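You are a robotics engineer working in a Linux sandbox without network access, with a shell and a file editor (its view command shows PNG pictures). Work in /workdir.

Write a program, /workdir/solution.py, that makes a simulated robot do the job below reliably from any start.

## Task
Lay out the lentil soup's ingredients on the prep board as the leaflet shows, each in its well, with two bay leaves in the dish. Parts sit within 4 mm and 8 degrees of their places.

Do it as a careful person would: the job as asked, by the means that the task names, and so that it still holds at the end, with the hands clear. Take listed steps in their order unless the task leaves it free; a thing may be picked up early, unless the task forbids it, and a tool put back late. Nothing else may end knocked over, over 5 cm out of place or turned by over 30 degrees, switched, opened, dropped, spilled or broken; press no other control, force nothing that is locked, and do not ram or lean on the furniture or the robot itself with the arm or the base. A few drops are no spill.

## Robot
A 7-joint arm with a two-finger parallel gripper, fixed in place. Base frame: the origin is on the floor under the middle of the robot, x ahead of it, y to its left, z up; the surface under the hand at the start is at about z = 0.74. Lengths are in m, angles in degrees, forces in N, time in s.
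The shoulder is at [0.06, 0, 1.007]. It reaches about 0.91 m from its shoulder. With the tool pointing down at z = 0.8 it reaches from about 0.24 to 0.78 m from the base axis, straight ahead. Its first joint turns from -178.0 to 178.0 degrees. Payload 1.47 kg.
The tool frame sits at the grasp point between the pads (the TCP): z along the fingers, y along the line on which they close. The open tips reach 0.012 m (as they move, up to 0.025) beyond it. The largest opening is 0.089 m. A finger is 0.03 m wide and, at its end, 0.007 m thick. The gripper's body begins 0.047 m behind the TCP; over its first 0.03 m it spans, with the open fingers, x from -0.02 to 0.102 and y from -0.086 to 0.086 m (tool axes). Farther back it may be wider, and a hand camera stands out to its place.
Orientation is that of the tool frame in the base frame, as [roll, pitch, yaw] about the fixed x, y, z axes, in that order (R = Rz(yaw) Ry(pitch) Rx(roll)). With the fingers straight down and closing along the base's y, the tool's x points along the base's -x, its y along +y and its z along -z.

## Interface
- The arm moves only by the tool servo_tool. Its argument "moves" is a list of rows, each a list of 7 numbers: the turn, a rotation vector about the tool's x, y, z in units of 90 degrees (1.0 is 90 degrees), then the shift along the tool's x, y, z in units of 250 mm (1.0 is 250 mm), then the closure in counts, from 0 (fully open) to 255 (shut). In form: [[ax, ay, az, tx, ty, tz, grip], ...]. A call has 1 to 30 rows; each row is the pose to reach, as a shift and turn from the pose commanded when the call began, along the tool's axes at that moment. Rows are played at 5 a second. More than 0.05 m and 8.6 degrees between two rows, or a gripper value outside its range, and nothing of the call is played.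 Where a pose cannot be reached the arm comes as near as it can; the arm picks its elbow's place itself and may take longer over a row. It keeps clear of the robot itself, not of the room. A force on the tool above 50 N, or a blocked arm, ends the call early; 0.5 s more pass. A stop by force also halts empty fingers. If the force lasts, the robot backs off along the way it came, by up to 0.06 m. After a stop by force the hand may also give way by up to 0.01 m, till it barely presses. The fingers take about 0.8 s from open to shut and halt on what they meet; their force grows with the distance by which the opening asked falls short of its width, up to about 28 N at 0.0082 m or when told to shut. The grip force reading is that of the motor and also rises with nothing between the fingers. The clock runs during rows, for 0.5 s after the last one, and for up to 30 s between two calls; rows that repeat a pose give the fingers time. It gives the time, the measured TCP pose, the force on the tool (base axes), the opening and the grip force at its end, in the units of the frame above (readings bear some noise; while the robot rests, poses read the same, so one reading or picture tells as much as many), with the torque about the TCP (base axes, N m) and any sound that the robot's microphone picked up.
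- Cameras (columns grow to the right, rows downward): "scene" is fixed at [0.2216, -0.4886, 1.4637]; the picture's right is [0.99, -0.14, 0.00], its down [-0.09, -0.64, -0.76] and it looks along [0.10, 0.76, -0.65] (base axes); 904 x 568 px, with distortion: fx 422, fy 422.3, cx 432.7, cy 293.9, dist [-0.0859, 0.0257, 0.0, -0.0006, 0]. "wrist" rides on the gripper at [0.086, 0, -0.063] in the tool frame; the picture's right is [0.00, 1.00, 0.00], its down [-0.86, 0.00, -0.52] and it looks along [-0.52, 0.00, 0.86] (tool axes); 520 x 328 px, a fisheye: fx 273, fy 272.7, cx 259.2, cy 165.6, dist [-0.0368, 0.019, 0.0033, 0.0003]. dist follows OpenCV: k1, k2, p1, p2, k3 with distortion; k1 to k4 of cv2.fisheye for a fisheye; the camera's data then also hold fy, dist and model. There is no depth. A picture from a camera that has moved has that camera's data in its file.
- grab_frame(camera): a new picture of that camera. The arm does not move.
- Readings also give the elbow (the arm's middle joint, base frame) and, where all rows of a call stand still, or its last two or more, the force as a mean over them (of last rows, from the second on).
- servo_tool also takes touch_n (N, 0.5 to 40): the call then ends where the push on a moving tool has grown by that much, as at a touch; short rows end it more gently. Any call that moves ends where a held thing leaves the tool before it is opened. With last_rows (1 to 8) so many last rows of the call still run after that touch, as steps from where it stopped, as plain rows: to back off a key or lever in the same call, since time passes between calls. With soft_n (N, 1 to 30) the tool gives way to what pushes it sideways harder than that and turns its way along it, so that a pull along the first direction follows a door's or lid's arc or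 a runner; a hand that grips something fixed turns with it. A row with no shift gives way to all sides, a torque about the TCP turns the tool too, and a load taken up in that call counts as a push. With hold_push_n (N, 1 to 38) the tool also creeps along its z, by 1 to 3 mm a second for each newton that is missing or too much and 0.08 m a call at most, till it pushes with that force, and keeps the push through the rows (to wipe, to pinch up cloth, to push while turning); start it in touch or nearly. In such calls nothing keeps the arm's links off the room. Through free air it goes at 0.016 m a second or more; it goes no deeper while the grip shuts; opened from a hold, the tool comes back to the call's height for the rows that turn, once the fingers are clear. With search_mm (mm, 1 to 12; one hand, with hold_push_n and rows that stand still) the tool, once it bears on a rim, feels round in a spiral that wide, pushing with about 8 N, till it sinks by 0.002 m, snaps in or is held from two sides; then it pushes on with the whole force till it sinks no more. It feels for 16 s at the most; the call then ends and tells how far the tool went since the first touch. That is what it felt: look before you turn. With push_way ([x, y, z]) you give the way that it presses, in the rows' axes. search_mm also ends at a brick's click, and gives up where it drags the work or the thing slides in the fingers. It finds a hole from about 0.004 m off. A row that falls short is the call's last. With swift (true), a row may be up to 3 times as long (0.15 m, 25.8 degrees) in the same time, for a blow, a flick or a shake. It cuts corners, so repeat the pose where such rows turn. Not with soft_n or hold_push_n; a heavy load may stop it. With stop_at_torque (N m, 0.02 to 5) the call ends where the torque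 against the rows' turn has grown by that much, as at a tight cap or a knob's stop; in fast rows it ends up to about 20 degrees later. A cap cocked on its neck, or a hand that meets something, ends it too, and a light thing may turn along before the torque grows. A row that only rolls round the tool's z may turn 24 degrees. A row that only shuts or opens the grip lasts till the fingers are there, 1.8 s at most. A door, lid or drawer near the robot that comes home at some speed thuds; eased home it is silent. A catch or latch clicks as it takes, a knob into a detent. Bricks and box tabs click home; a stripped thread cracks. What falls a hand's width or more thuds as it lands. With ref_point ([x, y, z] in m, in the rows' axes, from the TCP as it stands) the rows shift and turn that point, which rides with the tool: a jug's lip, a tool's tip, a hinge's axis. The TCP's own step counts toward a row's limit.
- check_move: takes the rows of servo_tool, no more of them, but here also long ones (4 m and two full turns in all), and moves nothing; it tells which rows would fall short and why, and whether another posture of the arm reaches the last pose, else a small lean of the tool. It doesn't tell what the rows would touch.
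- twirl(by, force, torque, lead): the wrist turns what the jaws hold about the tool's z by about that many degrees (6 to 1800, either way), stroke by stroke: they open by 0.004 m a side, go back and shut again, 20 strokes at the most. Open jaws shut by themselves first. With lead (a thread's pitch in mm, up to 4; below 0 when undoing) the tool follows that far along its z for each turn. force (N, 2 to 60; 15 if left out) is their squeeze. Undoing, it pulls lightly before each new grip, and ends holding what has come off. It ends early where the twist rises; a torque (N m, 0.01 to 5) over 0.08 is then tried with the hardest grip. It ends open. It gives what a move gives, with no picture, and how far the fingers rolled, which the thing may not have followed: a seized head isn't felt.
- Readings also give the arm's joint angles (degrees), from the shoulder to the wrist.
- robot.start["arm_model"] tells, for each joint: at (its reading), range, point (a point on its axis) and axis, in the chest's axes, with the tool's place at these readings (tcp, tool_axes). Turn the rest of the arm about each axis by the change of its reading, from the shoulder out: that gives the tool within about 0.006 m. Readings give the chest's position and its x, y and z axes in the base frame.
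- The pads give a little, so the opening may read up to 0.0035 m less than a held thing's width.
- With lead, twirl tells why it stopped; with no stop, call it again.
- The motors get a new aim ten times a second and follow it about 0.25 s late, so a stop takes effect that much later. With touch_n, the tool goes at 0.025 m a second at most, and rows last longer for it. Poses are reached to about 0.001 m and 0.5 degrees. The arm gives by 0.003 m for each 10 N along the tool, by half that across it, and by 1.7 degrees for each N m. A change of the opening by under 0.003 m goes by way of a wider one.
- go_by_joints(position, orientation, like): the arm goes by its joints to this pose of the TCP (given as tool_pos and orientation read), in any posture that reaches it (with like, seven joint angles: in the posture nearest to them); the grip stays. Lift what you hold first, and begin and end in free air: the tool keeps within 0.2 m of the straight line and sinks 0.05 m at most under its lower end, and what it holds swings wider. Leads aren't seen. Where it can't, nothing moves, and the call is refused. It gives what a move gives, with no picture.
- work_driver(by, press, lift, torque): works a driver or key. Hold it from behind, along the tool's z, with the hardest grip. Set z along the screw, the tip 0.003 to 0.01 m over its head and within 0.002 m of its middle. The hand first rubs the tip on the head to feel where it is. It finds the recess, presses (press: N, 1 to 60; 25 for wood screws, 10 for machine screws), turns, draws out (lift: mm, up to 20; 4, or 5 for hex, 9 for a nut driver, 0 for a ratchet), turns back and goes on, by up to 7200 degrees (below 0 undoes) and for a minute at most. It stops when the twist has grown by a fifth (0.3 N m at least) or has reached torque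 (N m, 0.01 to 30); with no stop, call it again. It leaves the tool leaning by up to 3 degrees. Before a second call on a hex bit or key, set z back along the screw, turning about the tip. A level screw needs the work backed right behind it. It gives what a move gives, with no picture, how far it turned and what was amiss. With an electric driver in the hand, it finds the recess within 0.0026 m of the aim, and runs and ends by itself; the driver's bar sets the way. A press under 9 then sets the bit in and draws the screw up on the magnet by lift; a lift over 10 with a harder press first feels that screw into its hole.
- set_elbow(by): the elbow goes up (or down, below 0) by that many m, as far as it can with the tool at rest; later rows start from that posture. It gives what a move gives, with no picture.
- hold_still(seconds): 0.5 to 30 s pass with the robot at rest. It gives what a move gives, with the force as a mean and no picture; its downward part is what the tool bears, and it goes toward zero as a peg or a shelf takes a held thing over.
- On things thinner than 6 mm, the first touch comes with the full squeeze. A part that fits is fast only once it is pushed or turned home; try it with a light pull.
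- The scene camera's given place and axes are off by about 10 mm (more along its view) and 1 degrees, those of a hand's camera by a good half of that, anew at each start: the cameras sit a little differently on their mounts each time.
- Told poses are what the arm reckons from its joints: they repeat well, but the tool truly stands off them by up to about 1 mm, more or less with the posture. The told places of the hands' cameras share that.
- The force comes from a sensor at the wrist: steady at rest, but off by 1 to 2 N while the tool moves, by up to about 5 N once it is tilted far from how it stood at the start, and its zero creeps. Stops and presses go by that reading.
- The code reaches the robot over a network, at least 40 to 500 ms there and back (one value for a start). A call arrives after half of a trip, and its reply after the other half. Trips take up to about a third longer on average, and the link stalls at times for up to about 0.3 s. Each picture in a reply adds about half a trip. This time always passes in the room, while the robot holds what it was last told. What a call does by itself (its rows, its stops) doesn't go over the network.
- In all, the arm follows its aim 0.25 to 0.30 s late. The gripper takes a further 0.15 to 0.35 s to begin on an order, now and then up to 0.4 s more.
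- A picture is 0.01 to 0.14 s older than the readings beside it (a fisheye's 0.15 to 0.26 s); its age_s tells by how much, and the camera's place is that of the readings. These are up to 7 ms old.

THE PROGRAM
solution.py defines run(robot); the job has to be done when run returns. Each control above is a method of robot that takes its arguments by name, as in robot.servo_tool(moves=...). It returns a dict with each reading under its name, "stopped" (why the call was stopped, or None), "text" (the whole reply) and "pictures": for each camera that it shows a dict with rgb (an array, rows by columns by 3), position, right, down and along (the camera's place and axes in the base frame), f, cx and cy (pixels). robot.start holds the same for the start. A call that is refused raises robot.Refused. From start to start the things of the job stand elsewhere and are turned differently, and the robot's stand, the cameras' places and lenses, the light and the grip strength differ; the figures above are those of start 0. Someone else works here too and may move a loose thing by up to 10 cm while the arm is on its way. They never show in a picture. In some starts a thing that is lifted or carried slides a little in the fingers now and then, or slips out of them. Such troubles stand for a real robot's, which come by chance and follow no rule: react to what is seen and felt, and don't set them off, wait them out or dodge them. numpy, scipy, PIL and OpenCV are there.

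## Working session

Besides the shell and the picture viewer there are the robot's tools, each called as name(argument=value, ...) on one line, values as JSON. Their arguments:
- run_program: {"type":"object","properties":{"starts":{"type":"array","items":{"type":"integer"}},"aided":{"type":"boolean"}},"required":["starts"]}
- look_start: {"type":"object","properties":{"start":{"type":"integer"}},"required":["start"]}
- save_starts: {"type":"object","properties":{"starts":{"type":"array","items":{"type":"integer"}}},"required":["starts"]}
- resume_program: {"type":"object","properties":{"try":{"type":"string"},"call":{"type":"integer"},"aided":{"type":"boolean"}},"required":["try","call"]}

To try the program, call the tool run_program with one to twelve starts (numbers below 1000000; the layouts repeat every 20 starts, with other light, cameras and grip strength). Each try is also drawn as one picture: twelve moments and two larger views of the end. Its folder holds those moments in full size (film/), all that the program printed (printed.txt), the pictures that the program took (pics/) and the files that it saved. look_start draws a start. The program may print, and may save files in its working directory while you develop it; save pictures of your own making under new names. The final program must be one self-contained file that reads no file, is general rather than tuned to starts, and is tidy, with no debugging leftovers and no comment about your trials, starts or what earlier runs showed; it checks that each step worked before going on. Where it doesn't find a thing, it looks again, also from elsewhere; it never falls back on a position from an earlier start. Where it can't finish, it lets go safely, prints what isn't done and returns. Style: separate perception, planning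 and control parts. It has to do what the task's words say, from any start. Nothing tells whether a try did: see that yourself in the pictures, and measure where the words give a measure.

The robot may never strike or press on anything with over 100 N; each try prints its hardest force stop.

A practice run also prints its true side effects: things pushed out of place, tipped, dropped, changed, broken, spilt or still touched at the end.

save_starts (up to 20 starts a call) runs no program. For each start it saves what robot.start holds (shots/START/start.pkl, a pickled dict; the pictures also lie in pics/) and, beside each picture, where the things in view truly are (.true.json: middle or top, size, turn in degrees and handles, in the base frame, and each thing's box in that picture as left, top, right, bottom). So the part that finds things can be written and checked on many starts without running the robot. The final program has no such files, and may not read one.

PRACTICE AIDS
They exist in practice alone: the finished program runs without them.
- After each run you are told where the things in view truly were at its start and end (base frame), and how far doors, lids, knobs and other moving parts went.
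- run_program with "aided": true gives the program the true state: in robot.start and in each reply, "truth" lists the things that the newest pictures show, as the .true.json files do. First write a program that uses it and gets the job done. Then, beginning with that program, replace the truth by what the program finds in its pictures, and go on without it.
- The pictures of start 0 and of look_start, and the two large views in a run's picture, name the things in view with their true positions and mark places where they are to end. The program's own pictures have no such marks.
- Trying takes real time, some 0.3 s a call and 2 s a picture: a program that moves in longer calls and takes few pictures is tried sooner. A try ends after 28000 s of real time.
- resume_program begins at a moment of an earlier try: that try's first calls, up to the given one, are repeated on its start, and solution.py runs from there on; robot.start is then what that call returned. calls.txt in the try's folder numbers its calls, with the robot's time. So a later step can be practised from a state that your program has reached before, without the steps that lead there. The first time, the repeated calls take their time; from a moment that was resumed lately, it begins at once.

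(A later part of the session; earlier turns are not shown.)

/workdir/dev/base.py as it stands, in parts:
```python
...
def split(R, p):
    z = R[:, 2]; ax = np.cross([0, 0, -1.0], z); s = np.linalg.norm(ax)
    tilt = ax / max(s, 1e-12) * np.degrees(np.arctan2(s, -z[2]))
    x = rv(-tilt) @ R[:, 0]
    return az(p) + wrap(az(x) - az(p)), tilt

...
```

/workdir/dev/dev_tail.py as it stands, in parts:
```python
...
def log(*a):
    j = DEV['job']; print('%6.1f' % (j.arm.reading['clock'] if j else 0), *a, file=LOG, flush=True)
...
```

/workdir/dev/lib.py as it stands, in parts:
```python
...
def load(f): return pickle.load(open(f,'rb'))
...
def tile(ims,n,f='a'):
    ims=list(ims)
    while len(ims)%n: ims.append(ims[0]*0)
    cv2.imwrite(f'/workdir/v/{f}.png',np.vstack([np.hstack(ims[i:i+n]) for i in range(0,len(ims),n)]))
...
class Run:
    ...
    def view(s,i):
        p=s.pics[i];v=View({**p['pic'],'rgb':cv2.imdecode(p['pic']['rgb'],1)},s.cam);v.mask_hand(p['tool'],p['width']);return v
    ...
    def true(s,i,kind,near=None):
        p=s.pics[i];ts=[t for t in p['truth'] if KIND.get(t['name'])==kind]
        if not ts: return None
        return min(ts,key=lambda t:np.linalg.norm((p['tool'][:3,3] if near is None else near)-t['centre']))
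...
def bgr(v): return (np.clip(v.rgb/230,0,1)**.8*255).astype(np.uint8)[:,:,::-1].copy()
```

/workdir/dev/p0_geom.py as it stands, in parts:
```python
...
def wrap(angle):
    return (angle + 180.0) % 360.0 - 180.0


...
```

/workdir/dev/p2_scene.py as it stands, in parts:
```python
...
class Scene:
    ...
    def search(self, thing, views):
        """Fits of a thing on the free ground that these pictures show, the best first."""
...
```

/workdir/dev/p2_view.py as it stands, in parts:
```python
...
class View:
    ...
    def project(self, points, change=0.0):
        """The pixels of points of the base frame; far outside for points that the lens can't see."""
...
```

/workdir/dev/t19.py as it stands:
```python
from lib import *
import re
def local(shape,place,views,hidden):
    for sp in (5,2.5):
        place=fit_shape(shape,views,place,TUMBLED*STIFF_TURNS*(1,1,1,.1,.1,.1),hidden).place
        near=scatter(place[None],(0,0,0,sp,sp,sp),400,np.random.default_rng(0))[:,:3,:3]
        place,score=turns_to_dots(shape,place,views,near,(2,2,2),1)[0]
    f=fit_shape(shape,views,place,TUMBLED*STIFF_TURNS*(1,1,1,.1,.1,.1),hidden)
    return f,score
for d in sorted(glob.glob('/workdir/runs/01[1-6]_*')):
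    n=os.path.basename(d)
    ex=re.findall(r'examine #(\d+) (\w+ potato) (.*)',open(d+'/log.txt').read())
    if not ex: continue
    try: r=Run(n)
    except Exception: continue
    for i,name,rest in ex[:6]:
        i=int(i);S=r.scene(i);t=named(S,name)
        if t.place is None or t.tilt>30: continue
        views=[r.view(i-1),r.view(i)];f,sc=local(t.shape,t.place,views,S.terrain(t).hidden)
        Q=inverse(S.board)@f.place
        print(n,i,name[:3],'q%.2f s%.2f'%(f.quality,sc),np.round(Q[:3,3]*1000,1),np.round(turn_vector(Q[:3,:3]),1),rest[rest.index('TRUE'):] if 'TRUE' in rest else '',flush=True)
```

```bash
cd /workdir && cat > dev/ih.py <<'E'
import glob,re,collections,sys
import numpy as np
D=collections.defaultdict(list)
for f in sorted(glob.glob('/workdir/runs/%s_*/log.txt'%sys.argv[1])):
    cur=None;held=False
    for l in open(f):
        if ' == ' in l: cur=l.split('== ')[1].strip().split()[-1]
        if '    grip ' in l: held=float(l.split()[-2])>1.5
        m=re.search(r'inhand #(\d+) q([\d.]+) \[(.*?)\] \[(.*?)\] \((.*?)\) TRUE\((.*?)\)',l)
        if m and held:
            p=[float(x.lstrip('yt')) for x in m[5].split()];t=[float(x.lstrip('yt')) for x in m[6].split()]
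            D[cur].append((f.split('/')[3]+'#'+m[1],float(m[2]),np.array(m[3].split(),float),np.array(m[4].split(),float),p,t))
for k,v in D.items():
    print(k,len(v),'q min/med %.2f %.2f'%(min(x[1] for x in v),np.median([x[1] for x in v])))
    for n,q,s,r,p,t in v:
        if abs(r).max()>3 or t[4]-5*(k=='potato')>2 or np.hypot(p[0]-t[0],p[1]-t[1])>2.5: print('   ',n,q,s,r,p,t)
E
python3 dev/ih.py '01[36]'
```

```text
jar 28 q min/med 0.33 0.75
    013_start28#283 0.33 [-0.6  0.1  4.9] [ 1. -2. -0.] [-137.6, 79.7, 49.5, -0.0, 3.0] [-137.4, 80.3, 54.0, 1.0, 8.0]
coriander 31 q min/med 0.60 0.66
cumin 35 q min/med 0.53 0.65
oregano 35 q min/med 0.55 0.68
tomato 25 q min/med 0.43 0.50
    013_start30#29 0.5 [-3.6  0.2  5.6] [-0.  0. -0.] [-61.9, -4.2, 29.4, -0.0, 0.0] [-61.8, -0.7, 34.8, -0.0, 0.0]
onion 23 q min/med 0.62 0.74
potato 59 q min/med 0.40 0.74
    013_start28#112 0.6 [-2.3 -0.6 -0.1] [-0.  0.  0.] [5.5, 6.8, 33.1, -0.0, 0.0] [8.2, 8.0, 34.1, -7.0, 20.0]
    013_start28#117 0.62 [-0.6 -0.1  1.4] [-0.  0.  0.] [8.8, 6.4, 32.3, -0.0, 0.0] [7.5, 7.3, 33.1, -1.0, 12.0]
    013_start28#126 0.7 [-0.8 -0.2  0.7] [-0.  0.  0.] [7.6, 6.7, 32.7, -0.0, 0.0] [8.2, 6.6, 33.1, -0.0, 8.0]
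    013_start28#141 0.63 [-0.9 -0.3  0.9] [-0. -0. -0.] [77.6, 15.6, 32.6, 0.0, 0.0] [79.6, 15.7, 33.2, -1.0, 9.0]
    013_start28#142 0.65 [-1.6  0.1  1.8] [-0.  0. -0.] [76.8, 15.7, 32.4, 1.0, 0.0] [79.6, 15.7, 33.2, -1.0, 12.0]
    013_start28#143 0.59 [-1.8 -0.   2.1] [-0.  0. -0.] [78.6, 15.4, 32.8, 1.0, 0.0] [81.7, 16.4, 34.2, -1.0, 14.0]
    013_start28#148 0.76 [-0.3  0.1  0.2] [ 0. -0.  0.] [78.0, 16.0, 33.4, 0.0, 0.0] [78.2, 17.2, 33.2, 1.0, 10.0]
    016_start36#49 0.61 [ 0.1 -0.4 -0.2] [ 0. -0.  0.] [8.4, 5.5, 33.5, 0.0, 0.0] [8.5, 5.8, 33.6, -5.0, 8.0]
    016_start37#51 0.54 [-5.8  0.5 10.5] [ 0. -0.  0.] [78.3, 15.3, 27.9, 118.0, 90.0] [74.2, 13.4, 42.5, -146.0, 25.0]
    016_start37#60 0.44 [-11.8  -0.1  13.6] [ 0. -0. -0.] [77.8, 16.2, 20.7, 44.0, 70.0] [79.9, 14.9, 40.5, -82.0, 59.0]
    016_start39#53 0.4 [ 0.5 -0.1  0.1] [-0. -0. -0.] [78.2, 15.6, 33.7, -0.0, 0.0] [76.5, 14.9, 35.1, -4.0, 8.0]
    016_start39#59 0.69 [ 0.8  0.5 -0.5] [-0. -0. -0.] [79.1, 15.4, 33.7, -0.0, 0.0] [77.9, 14.9, 35.1, 7.0, 8.0]
squash 47 q min/med 0.33 0.54
    013_start20#49 0.64 [ 2.  -0.7 -1. ] [ 1. -4. -1.] [26.2, -82.3, 36.4, 1.0, 4.0] [26.9, -82.9, 35.2, 0.0, 0.0]
    013_start21#54 0.63 [ 1.  -0.4 -0.8] [-0. -7. -0.] [26.5, -82.7, 33.9, 0.0, 7.0] [28.0, -83.2, 32.7, -1.0, 1.0]
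    013_start24#49 0.47 [ 1.  -0.5  1.1] [ 1. -7. -2.] [26.1, -82.5, 32.2, 2.0, 7.0] [26.4, -83.4, 32.9, 2.0, 2.0]
    013_start25#49 0.57 [ 0.5 -1.   1. ] [ 1. -8. -3.] [26.1, -83.3, 32.2, 3.0, 8.0] [26.8, -83.4, 34.5, -1.0, 1.0]
    013_start27#89 0.55 [ 1.6 -0.8 -0.9] [ 0. -5. -1.] [26.0, -82.5, 35.3, 1.0, 5.0] [27.4, -82.3, 35.0, -0.0, 0.0]
    013_start27#94 0.57 [1.6 0.9 2.6] [ 2. -6.  3.] [28.9, -83.8, 31.7, -3.0, 6.0] [30.2, -83.7, 35.0, -0.0, 0.0]
    013_start27#95 0.52 [1.4 0.3 3.3] [-1. -9.  1.] [28.6, -84.0, 24.1, -2.0, 2.0] [30.2, -85.1, 27.0, -1.0, 3.0]
    013_start27#96 0.53 [-4.2  2.5 13.1] [ 0. -1. -1.] [23.7, -85.8, 14.3, -1.0, 10.0] [28.8, -85.1, 27.0, -3.0, 5.0]
    013_start27#101 0.55 [-0.3  0.6  3.9] [ 2. -6.  2.] [26.6, -82.4, 30.5, -2.0, 6.0] [27.4, -82.3, 33.0, -0.0, 1.0]
    013_start27#102 0.52 [-0.3  0.6  5.3] [ -0. -14.   2.] [28.9, -84.3, 24.9, -2.0, 5.0] [30.2, -85.1, 28.0, -1.0, 3.0]
    013_start27#103 0.53 [-1.6  0.8  5.5] [  2. -13.   1.] [26.6, -83.8, 26.5, -1.0, 6.0] [29.5, -84.4, 28.0, -1.0, 6.0]
    013_start27#108 0.55 [-0.6  0.8  3.6] [ 1. -5.  2.] [26.2, -82.6, 30.4, -1.0, 6.0] [26.7, -83.0, 32.0, -0.0, 1.0]
    013_start27#109 0.54 [-1.5  0.2  3.7] [ 2. -9.  3.] [26.6, -85.2, 24.8, -2.0, 5.0] [28.1, -85.8, 27.0, 1.0, 1.0]
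    013_start27#110 0.51 [-2.2 -0.1  4.4] [  1. -12.   3.] [26.7, -84.6, 23.4, -2.0, 4.0] [28.8, -85.1, 27.0, 1.0, 3.0]
    013_start27#115 0.49 [-1.   1.   3.9] [2. 1. 2.] [25.9, -83.0, 30.0, -3.0, 2.0] [26.0, -83.7, 31.0, -0.0, 7.0]
    013_start27#116 0.46 [0.1 1.6 0.6] [ 2.  4. -2.] [29.0, -84.2, 36.9, 2.0, 3.0] [28.1, -83.0, 35.0, -0.0, 4.0]
    013_start27#117 0.5 [-0.3  1.5  1.8] [ 2.  1. -1.] [27.2, -83.2, 31.8, -5.0, 7.0] [26.7, -83.0, 32.0, -4.0, 5.0]
    013_start27#122 0.5 [-1.   0.7  4.5] [2. 4. 3.] [26.0, -82.8, 29.5, -3.0, 4.0] [26.0, -83.7, 31.0, -0.0, 10.0]
    013_start27#123 0.58 [0.1 1.7 1.8] [ 3.  5. -0.] [28.7, -83.6, 35.7, 1.0, 4.0] [28.1, -83.0, 35.0, 1.0, 5.0]
    013_start27#124 0.54 [-0.2  1.3  2.2] [ 2.  2. -0.] [25.2, -83.1, 31.5, -2.0, 6.0] [25.3, -83.0, 31.0, -1.0, 3.0]
    013_start27#129 0.43 [-0.5  1.1  3.4] [2. 5. 2.] [26.6, -83.1, 30.8, -2.0, 5.0] [26.7, -83.0, 31.0, -0.0, 9.0]
    013_start28#153 0.66 [ 1.4  1.5 -0.2] [ 0. -5.  2.] [27.8, -84.7, 34.3, -2.0, 5.0] [27.9, -83.9, 33.1, -1.0, 1.0]
    013_start28#158 0.58 [ 1.6 -0.1  2.7] [  0. -12.  -2.] [25.0, -82.6, 30.9, 2.0, 12.0] [25.0, -82.5, 32.1, 1.0, 7.0]
    013_start28#159 0.62 [0.3 0.4 2.4] [ 0. -9. -2.] [26.6, -81.1, 32.2, 3.0, 9.0] [25.7, -81.8, 32.1, 3.0, 9.0]
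    013_start28#160 0.63 [0.3 0.3 2.3] [ 0. -8. -2.] [24.3, -81.0, 32.2, 4.0, 11.0] [22.9, -81.8, 32.1, 3.0, 9.0]
    013_start28#165 0.44 [-1.3  0.9 -0.1] [-1. -4. -0.] [26.4, -82.8, 33.8, 0.0, 5.0] [27.9, -82.5, 34.1, -0.0, 3.0]
    013_start28#170 0.65 [-1.5 -0.3  3.4] [ 0. -6. -3.] [27.7, -82.1, 30.4, 2.0, 6.0] [27.2, -81.8, 33.1, 1.0, 1.0]
    013_start30#54 0.57 [ 1.6 -0.8 -1.8] [ 1. -4. -1.] [25.0, -83.2, 36.8, 1.0, 5.0] [25.9, -82.8, 34.7, -0.0, 1.0]
    013_start31#49 0.53 [-0.1 -1.1 -1. ] [ 1. -6. -1.] [28.0, -82.4, 35.4, 1.0, 6.0] [28.5, -82.3, 36.4, -0.0, 1.0]
    016_start22#49 0.51 [ 0.8 -1.1  1.2] [-0. -8. -3.] [26.6, -82.6, 33.8, 3.0, 8.0] [27.6, -82.2, 36.1, -1.0, 1.0]
    016_start28#49 0.58 [-0.1 -0.6 -0.7] [ 1. -5. -1.] [28.1, -81.8, 34.1, 1.0, 5.0] [27.7, -82.6, 34.4, -0.0, 1.0]
    016_start32#49 0.41 [ 0.1 -1.2  1.7] [-0. -9. -2.] [27.6, -82.3, 31.4, 2.0, 9.0] [26.8, -81.7, 32.3, 1.0, 1.0]
    016_start33#53 0.42 [ 0.5 -0.9 -0.1] [ 2. -7.  2.] [27.3, -81.9, 32.9, -2.0, 8.0] [27.1, -83.8, 34.0, -0.0, 1.0]
    016_start34#105 0.46 [-0.3  0.4  1.3] [ 0. -8. -0.] [26.7, -81.7, 31.9, 0.0, 8.0] [25.8, -82.9, 34.2, 1.0, 1.0]
    016_start34#110 0.53 [1.3 1.6 0.4] [-0. -5.  2.] [28.8, -82.9, 33.1, -1.0, 5.0] [28.0, -82.1, 33.2, -0.0, 1.0]
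    016_start35#49 0.35 [0.7 0.3 2.8] [  3. -13.  -1.] [26.6, -82.2, 30.4, 1.0, 13.0] [27.4, -83.0, 35.1, -1.0, 0.0]
    016_start35#54 0.33 [0.9 1.  3.8] [ -1. -13.   1.] [28.0, -83.2, 30.5, -1.0, 13.0] [27.4, -83.0, 33.1, -0.0, 1.0]
    016_start35#55 0.44 [ 2.   1.3 -2.5] [1. 1. 2.] [29.0, -83.9, 37.2, -2.0, 2.0] [26.7, -82.3, 37.1, 1.0, 11.0]
    016_start36#59 0.62 [ 1. -1. -2.] [ 1. -4. -0.] [26.2, -83.2, 34.8, 1.0, 4.0] [27.5, -82.7, 32.6, -0.0, 1.0]
    016_start38#54 0.57 [ 1.5 -1.  -1.6] [ 1. -5. -0.] [25.0, -83.8, 35.9, 1.0, 6.0] [26.6, -83.6, 34.9, -1.0, 1.0]
    016_start39#64 0.52 [0.4 1.5 2.6] [ 4. -6. -1.] [26.6, -80.4, 30.8, 2.0, 8.0] [25.3, -83.3, 34.3, 2.0, 1.0]
sausage 29 q min/med 0.65 0.71
    013_start27#140 0.67 [ 0.   0.5 -0.1] [1. 0. 0.] [-100.3, -85.3, 2.2, -1.0, 2.0] [-98.5, -85.9, 2.3, -1.0, 7.0]
    013_start27#141 0.67 [-0.7  0.6  3. ] [ 1. -3. -0.] [-99.3, -80.9, 25.4, 1.0, 3.0] [-97.8, -81.0, 27.3, 1.0, 9.0]
    013_start27#146 0.76 [-0.6 -0.   1.7] [-0. -0.  0.] [-100.6, -82.0, 25.7, -0.0, 1.0] [-99.9, -81.7, 27.3, -0.0, 6.0]
    016_start27#54 0.76 [-0.1 -0.1  0.5] [-0. -1. -0.] [-100.2, -79.7, 26.6, -0.0, 1.0] [-98.5, -79.9, 27.8, -0.0, 3.0]
    016_start33#58 0.65 [-0.3 -0.8  4.2] [-0. -1.  0.] [-100.2, -78.5, 23.4, 0.0, 1.0] [-98.8, -80.1, 26.2, -0.0, 5.0]
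dish 78 q min/med 0.39 0.48
    013_start28#231 0.5 [-1.   0.8  1.1] [ 2. -1. -0.] [129.7, -71.0, 28.3, -29.0, 3.0] [128.3, -68.5, 28.2, -26.0, 1.0]
    013_start28#331 0.51 [0.7 1.8 2.2] [ 5. -3.  1.] [126.3, -69.2, 25.8, 10.0, 6.0] [126.2, -67.8, 27.2, 16.0, 1.0]
    013_start28#332 0.42 [-0.6  0.3 -0.6] [-0. -0. -0.] [125.8, -67.7, 31.9, 11.0, 6.0] [126.2, -67.8, 30.2, 16.0, 5.0]
    016_start28#61 0.53 [0.6 2.9 1.4] [ 4. -2.  1.] [128.5, -72.1, 26.7, -0.0, 4.0] [128.1, -70.5, 27.5, 1.0, 0.0]
    016_start33#65 0.47 [1.5 2.8 4.9] [ 3. -1.  0.] [129.4, -69.9, 23.5, 0.0, 4.0] [126.9, -71.0, 24.8, 4.0, 1.0]
```

```bash
cd /workdir/dev && sed -e 's/(\\w+ potato)/(tomato|onion)/' -e "s/ex\[:6\]/ex[:4]/" -e "s/01\[1-6\]/016/" t19.py | sed -e "s/np.round(turn_vector(Q\[:3,:3\]),1)/np.round(Q[:2,2]*57.3,1)/" > t20.py && timeout 550 python3 t20.py
```

```text
016_start22 31 tom q0.76 s0.08 [-62.1   0.    9.1] [-1.4 -2.5] TRUE(-62.3 0.6 10.1 y0 t0)
016_start22 36 oni q0.76 s0.12 [-134.9    0.4    9.1] [9.6 1.9] TRUE(-133.7 1.1 9.6 y19 t0)
016_start27 31 tom q0.79 s0.09 [-61.6   1.7   8.9] [ 0.1 -2.6] TRUE(-61.2 1.9 9.7 y1 t0)
016_start27 36 oni q0.84 s0.13 [-134.5    1.     8.5] [4.2 0.9] TRUE(-134.0 1.7 9.3 y20 t0)
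016_start28 31 tom q0.73 s0.09 [-62.1   1.6   9.3] [-1.9 -3.6] TRUE(-61.6 2.1 9.3 y-5 t0)
016_start28 36 oni q0.79 s0.17 [-134.3    0.7    9.1] [-4.8 -1.2] TRUE(-133.8 1.1 8.7 y20 t0)
016_start29 31 tom q0.77 s0.08 [-62.7   0.4   9.5] [-1.3 -2.1] TRUE(-62.6 1.2 12.0 y-0 t0)
016_start29 36 oni q0.80 s0.11 [-136.1    0.8    9.5] [12.3  1.1] TRUE(-135.5 2.2 11.6 y20 t0)
016_start32 31 tom q0.74 s0.08 [-61.8  -0.2   9.1] [-1.4 -3.2] TRUE(-62.1 0.7 9.5 y-2 t0)
016_start32 36 oni q0.89 s0.15 [-134.6    2.5    9.2] [ -7.4 -10.9] TRUE(-134.9 2.2 9.1 y19 t0)
016_start33 35 tom q0.67 s0.09 [-62.3   0.2   8.8] [ 0.1 -2.7] TRUE(-61.5 0.2 10.0 y-0 t0)
016_start33 40 oni q0.71 s0.09 [-137.     0.7    8.6] [9.3 0.7] TRUE(-135.7 0.0 9.6 y20 t0)
016_start34 87 tom q0.67 s0.09 [-61.3   0.1   9. ] [-2.1 -3.4] TRUE(-61.8 0.6 10.2 y-0 t0)
016_start34 92 oni q0.89 s0.16 [-134.9    0.2    8.4] [1.4 5.4] TRUE(-135.4 0.6 9.8 y20 t0)
016_start35 31 tom q0.74 s0.08 [-61.6  -0.3   8.8] [ 0.2 -2.8] TRUE(-61.6 0.5 10.1 y1 t0)
016_start35 36 oni q0.75 s0.15 [-135.2   -0.4    8.6] [8.  2.1] TRUE(-134.5 -0.1 9.6 y20 t0)
016_start36 36 tom q0.74 s0.09 [-63.3   0.1   9. ] [-2.5 -1.5] TRUE(-62.9 0.9 9.6 y-0 t0)
016_start36 41 oni q0.86 s0.12 [-134.9    1.3    8.8] [ -5.6 -10.4] TRUE(-135.0 1.1 9.1 y20 t0)
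016_start37 31 tom q0.75 s0.10 [-61.5  -0.4   9.1] [-2.5 -2.6] TRUE(-61.5 0.4 10.6 y0 t0)
016_start37 36 oni q0.81 s0.14 [-134.6    0.     9.9] [7.5 1.9] TRUE(-133.7 0.3 10.1 y20 t0)
016_start38 36 tom q0.76 s0.08 [-61.4   0.3   9.1] [ 0.5 -2. ] TRUE(-61.2 1.1 10.0 y0 t0)
016_start38 41 oni q0.84 s0.10 [-134.3   -0.3    8.9] [-8.   2.4] TRUE(-134.0 0.3 9.5 y20 t0)
016_start39 35 tom q0.65 s0.09 [-61.3  -1.    8.7] [ 0.2 -2.9] TRUE(-62.7 -1.7 11.3 y2 t0)
016_start39 40 oni q0.74 s0.07 [-134.8   -2.2    8.9] [-0.9  6.3] TRUE(-136.2 -2.6 10.8 y21 t0)
```

```bash
cd /workdir/dev && cat > t21.py <<'E'
from lib import *
for s in (0,1,2,7):
    d=json.load(open(f'/workdir/shots/{s}/pics/000_scene.true.json'));d=d if isinstance(d,list) else d['things']
    b=[t for t in d if t['name']=='prep board'][0]
    print(s,[(t['name'].split()[-1],round(wrap(t['yaw']-b['yaw'])),t['size']) if s==0 else (t['name'].split()[-1],round(wrap(t['yaw']-b['yaw']))) for t in d])
ims=[]
for n in ('22','28','32','36'):
    r=Run('016_start'+n)
    for kind in ('onion','tomato'):
        for i,p in enumerate(r.pics):
            if p['cur']==kind and p['tag'] in('take','find'):
                v=r.view(i);T=r.true(i,kind);c=v.project(np.array(T['centre']));s=250/(.07*273/np.linalg.norm(v.eye-T['centre']))
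                ims.append(cv2.warpAffine(bgr(v),np.array([[s,0,125-s*c[0]],[0,s,125-s*c[1]]]),(250,250),flags=cv2.INTER_CUBIC))
tile(ims,6)
E
python3 t21.py
```

```text
0 [('board', 0, [0.36, 0.25, 0.02]), ('link', 86, [0.122, 0.033, 0.028]), ('quarter', 8, [0.082, 0.042, 0.04]), ('potato', 70, [0.051, 0.043, 0.04]), ('potato', 105, [0.051, 0.043, 0.04]), ('onion', 20, [0.05, 0.05, 0.052]), ('tomato', 0, [0.052, 0.052, 0.043]), ('jar', 0, [0.056, 0.056, 0.086]), ('tin', 0, [0.04, 0.04, 0.038]), ('tin', 0, [0.04, 0.04, 0.038]), ('tin', 0, [0.04, 0.04, 0.038]), ('dish', 0, [0.094, 0.094, 0.029]), ('leaf', -5, [0.06, 0.021, 0.003]), ('leaf', -5, [0.06, 0.021, 0.003]), ('board', 0, [0.88, 0.34, 0.038])]
1 [('board', 0), ('link', 86), ('quarter', 8), ('potato', 70), ('potato', 105), ('onion', 20), ('tomato', 0), ('jar', 0), ('tin', 0), ('tin', 0), ('tin', 0), ('dish', 0), ('leaf', -5), ('leaf', -5)]
2 [('board', 0), ('link', 86), ('quarter', 8), ('potato', 70), ('potato', 105), ('onion', 20), ('tomato', 0), ('jar', 0), ('tin', 0), ('tin', 0), ('tin', 0), ('dish', 0), ('leaf', -5), ('leaf', -5)]
7 [('board', 0), ('link', 86), ('quarter', 8), ('potato', 70), ('potato', 105), ('onion', 20), ('tomato', 0), ('jar', 0), ('tin', 0), ('tin', 0), ('tin', 0), ('dish', 0), ('leaf', -5), ('leaf', -4), ('board', 0)]
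```

View /workdir/v/a.png

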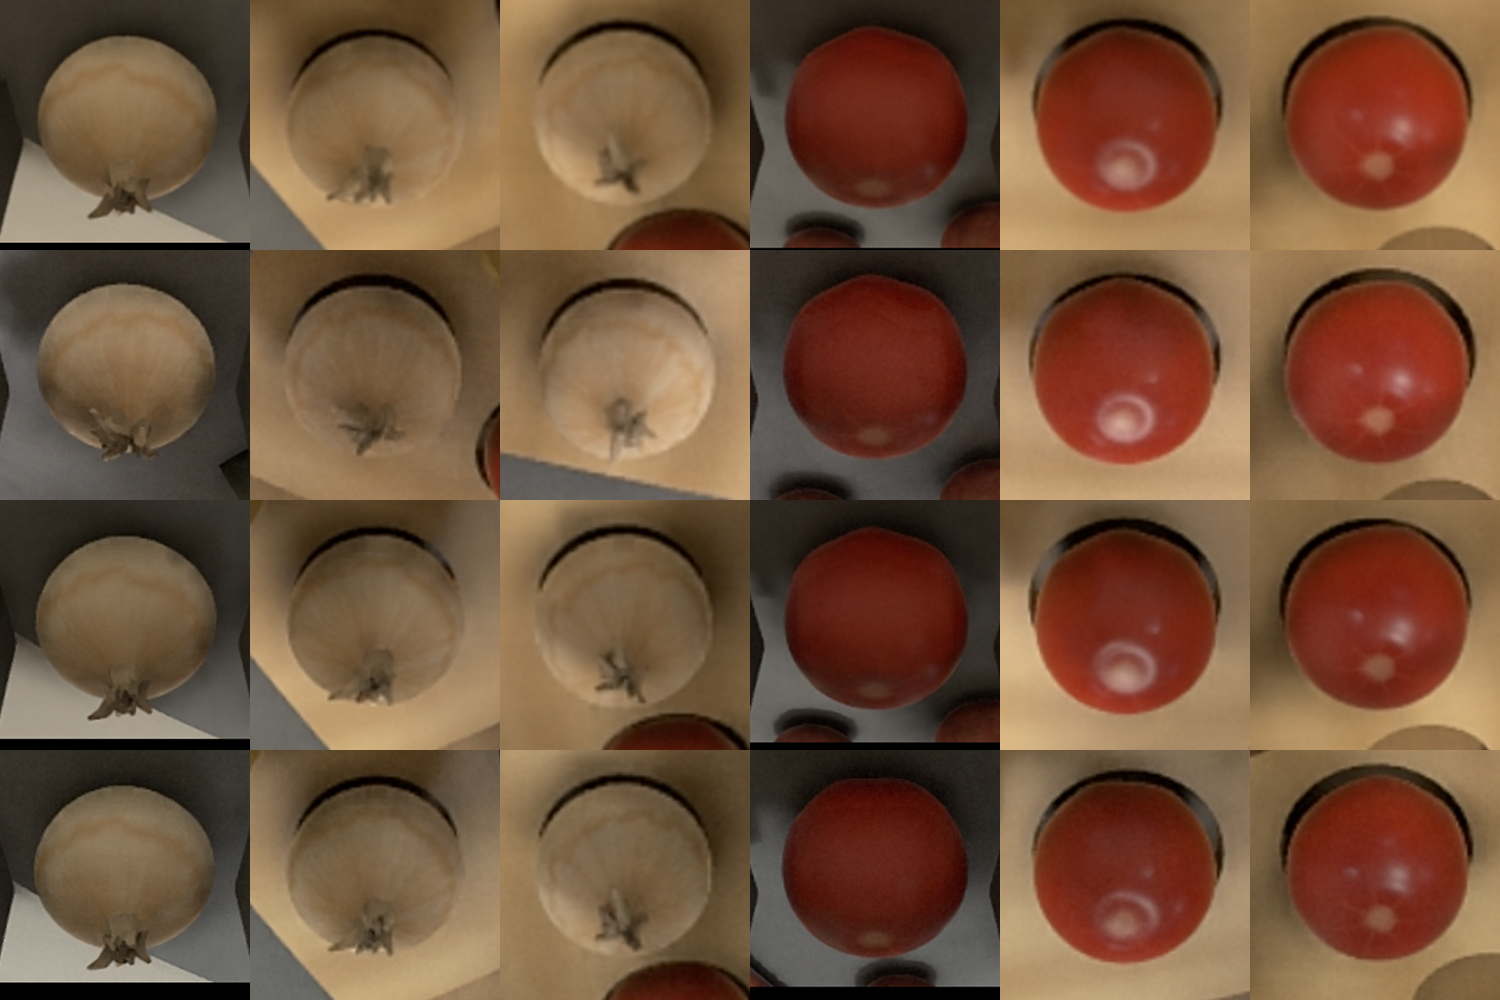

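```bash
cd /workdir && ls v | head -80; ls runs | head -30; grep -il leaflet dev/*.py | head
```

```text
a.png
b.png
sc0.png
sc1.png
sc2.png
sc3.png
sc4.png
002_start8
003_start4
004_start4
005_start16
006_start2
007_start16
008_start0
009_start1
009_start10
009_start2
009_start3
009_start5
009_start7
010_start104
010_start106
010_start108
010_start109
010_start111
010_start112
010_start113
010_start114
010_start115
010_start117
010_start118
010_start119
011_start0
011_start2
011_start7
012_start0
012_start1
dev/a1.py
dev/p0_geom.py
dev/p1_models.py
dev/p2_scene.py
```

View /workdir/start0/pics/000_scene.png

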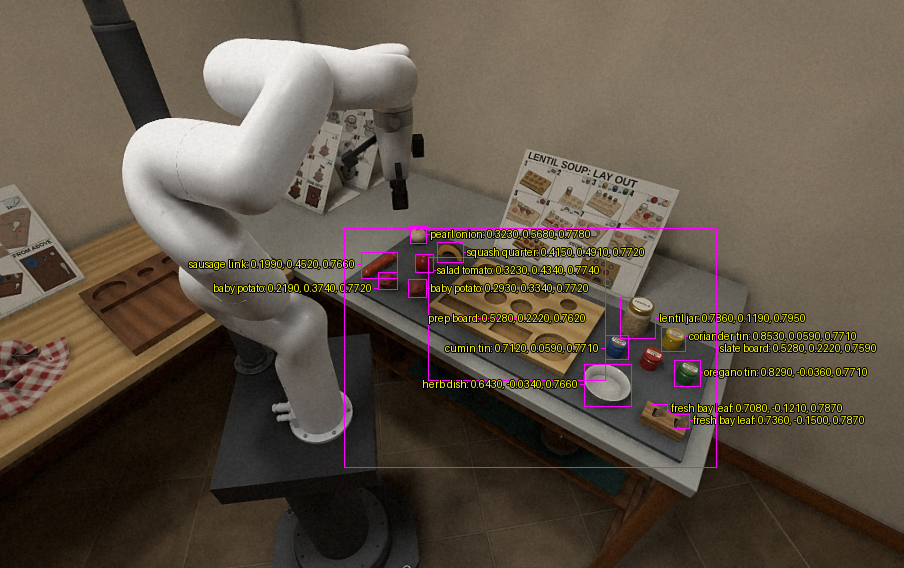

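```bash
cd /workdir && ls runs/002_start8/pics runs/003_start4/pics | head -70; cat dev/exp.py; ls *.py *.png 2>/dev/null; ls
```

```text
runs/002_start8/pics:
000_scene.json
000_scene.png
000_wrist.json
000_wrist.png

runs/003_start4/pics:
000_scene.json
000_scene.png
000_wrist.json
000_wrist.png
002_wrist.json
002_wrist.png
004_wrist.json
004_wrist.png
007_wrist.json
007_wrist.png
009_wrist.json
009_wrist.png
012_wrist.json
012_wrist.png
014_wrist.json
014_wrist.png
B = np.array([0.5285, 0.2222, 0.0]); RB = rz(-45)
def W(u, v, z): return B + RB @ np.array([u, v, z])
def tip(w): return 0.012 + np.sqrt(0.055**2 - (w / 2 - 0.009)**2) - 0.042
def cnt(w): return float(np.clip(255 * (1 - w / 0.0888), 0, 255))
UP = np.array([0, 0, 1.0])
def rep(a, name, tag):
    f = a.snap(tag); o = a.last
    out = []
    for t in f['truth']:
        if name in t['name']:
            c = RB.T @ (np.array(t['centre']) - B)
            out.append((np.round(c * 1000).tolist(), t['yaw'] + 45, t['tilt'], t['foot_top_z']))
    print(tag, 'w', o['gripper_width'], 'gf', o['grip_force'], 'F', o['wrist_force'], 'tcp', np.round(RB.T @ (np.array(o['tool_pos']) - B) * 1000, 1), out)
solution.py
__pycache__
dev
pics
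runs
shots
solution.py
start0
v
```

```bash
cd /workdir && python3 - <<'E'
import cv2,glob,numpy as np
fs=sorted(glob.glob('runs/003_start4/pics/*_wrist.png'))[1:7]
ims=[cv2.imread(f) for f in fs]
cv2.imwrite('v/a.png',np.vstack([np.hstack(ims[:3]),np.hstack(ims[3:6])]))
E
```

```text
(no output)
```

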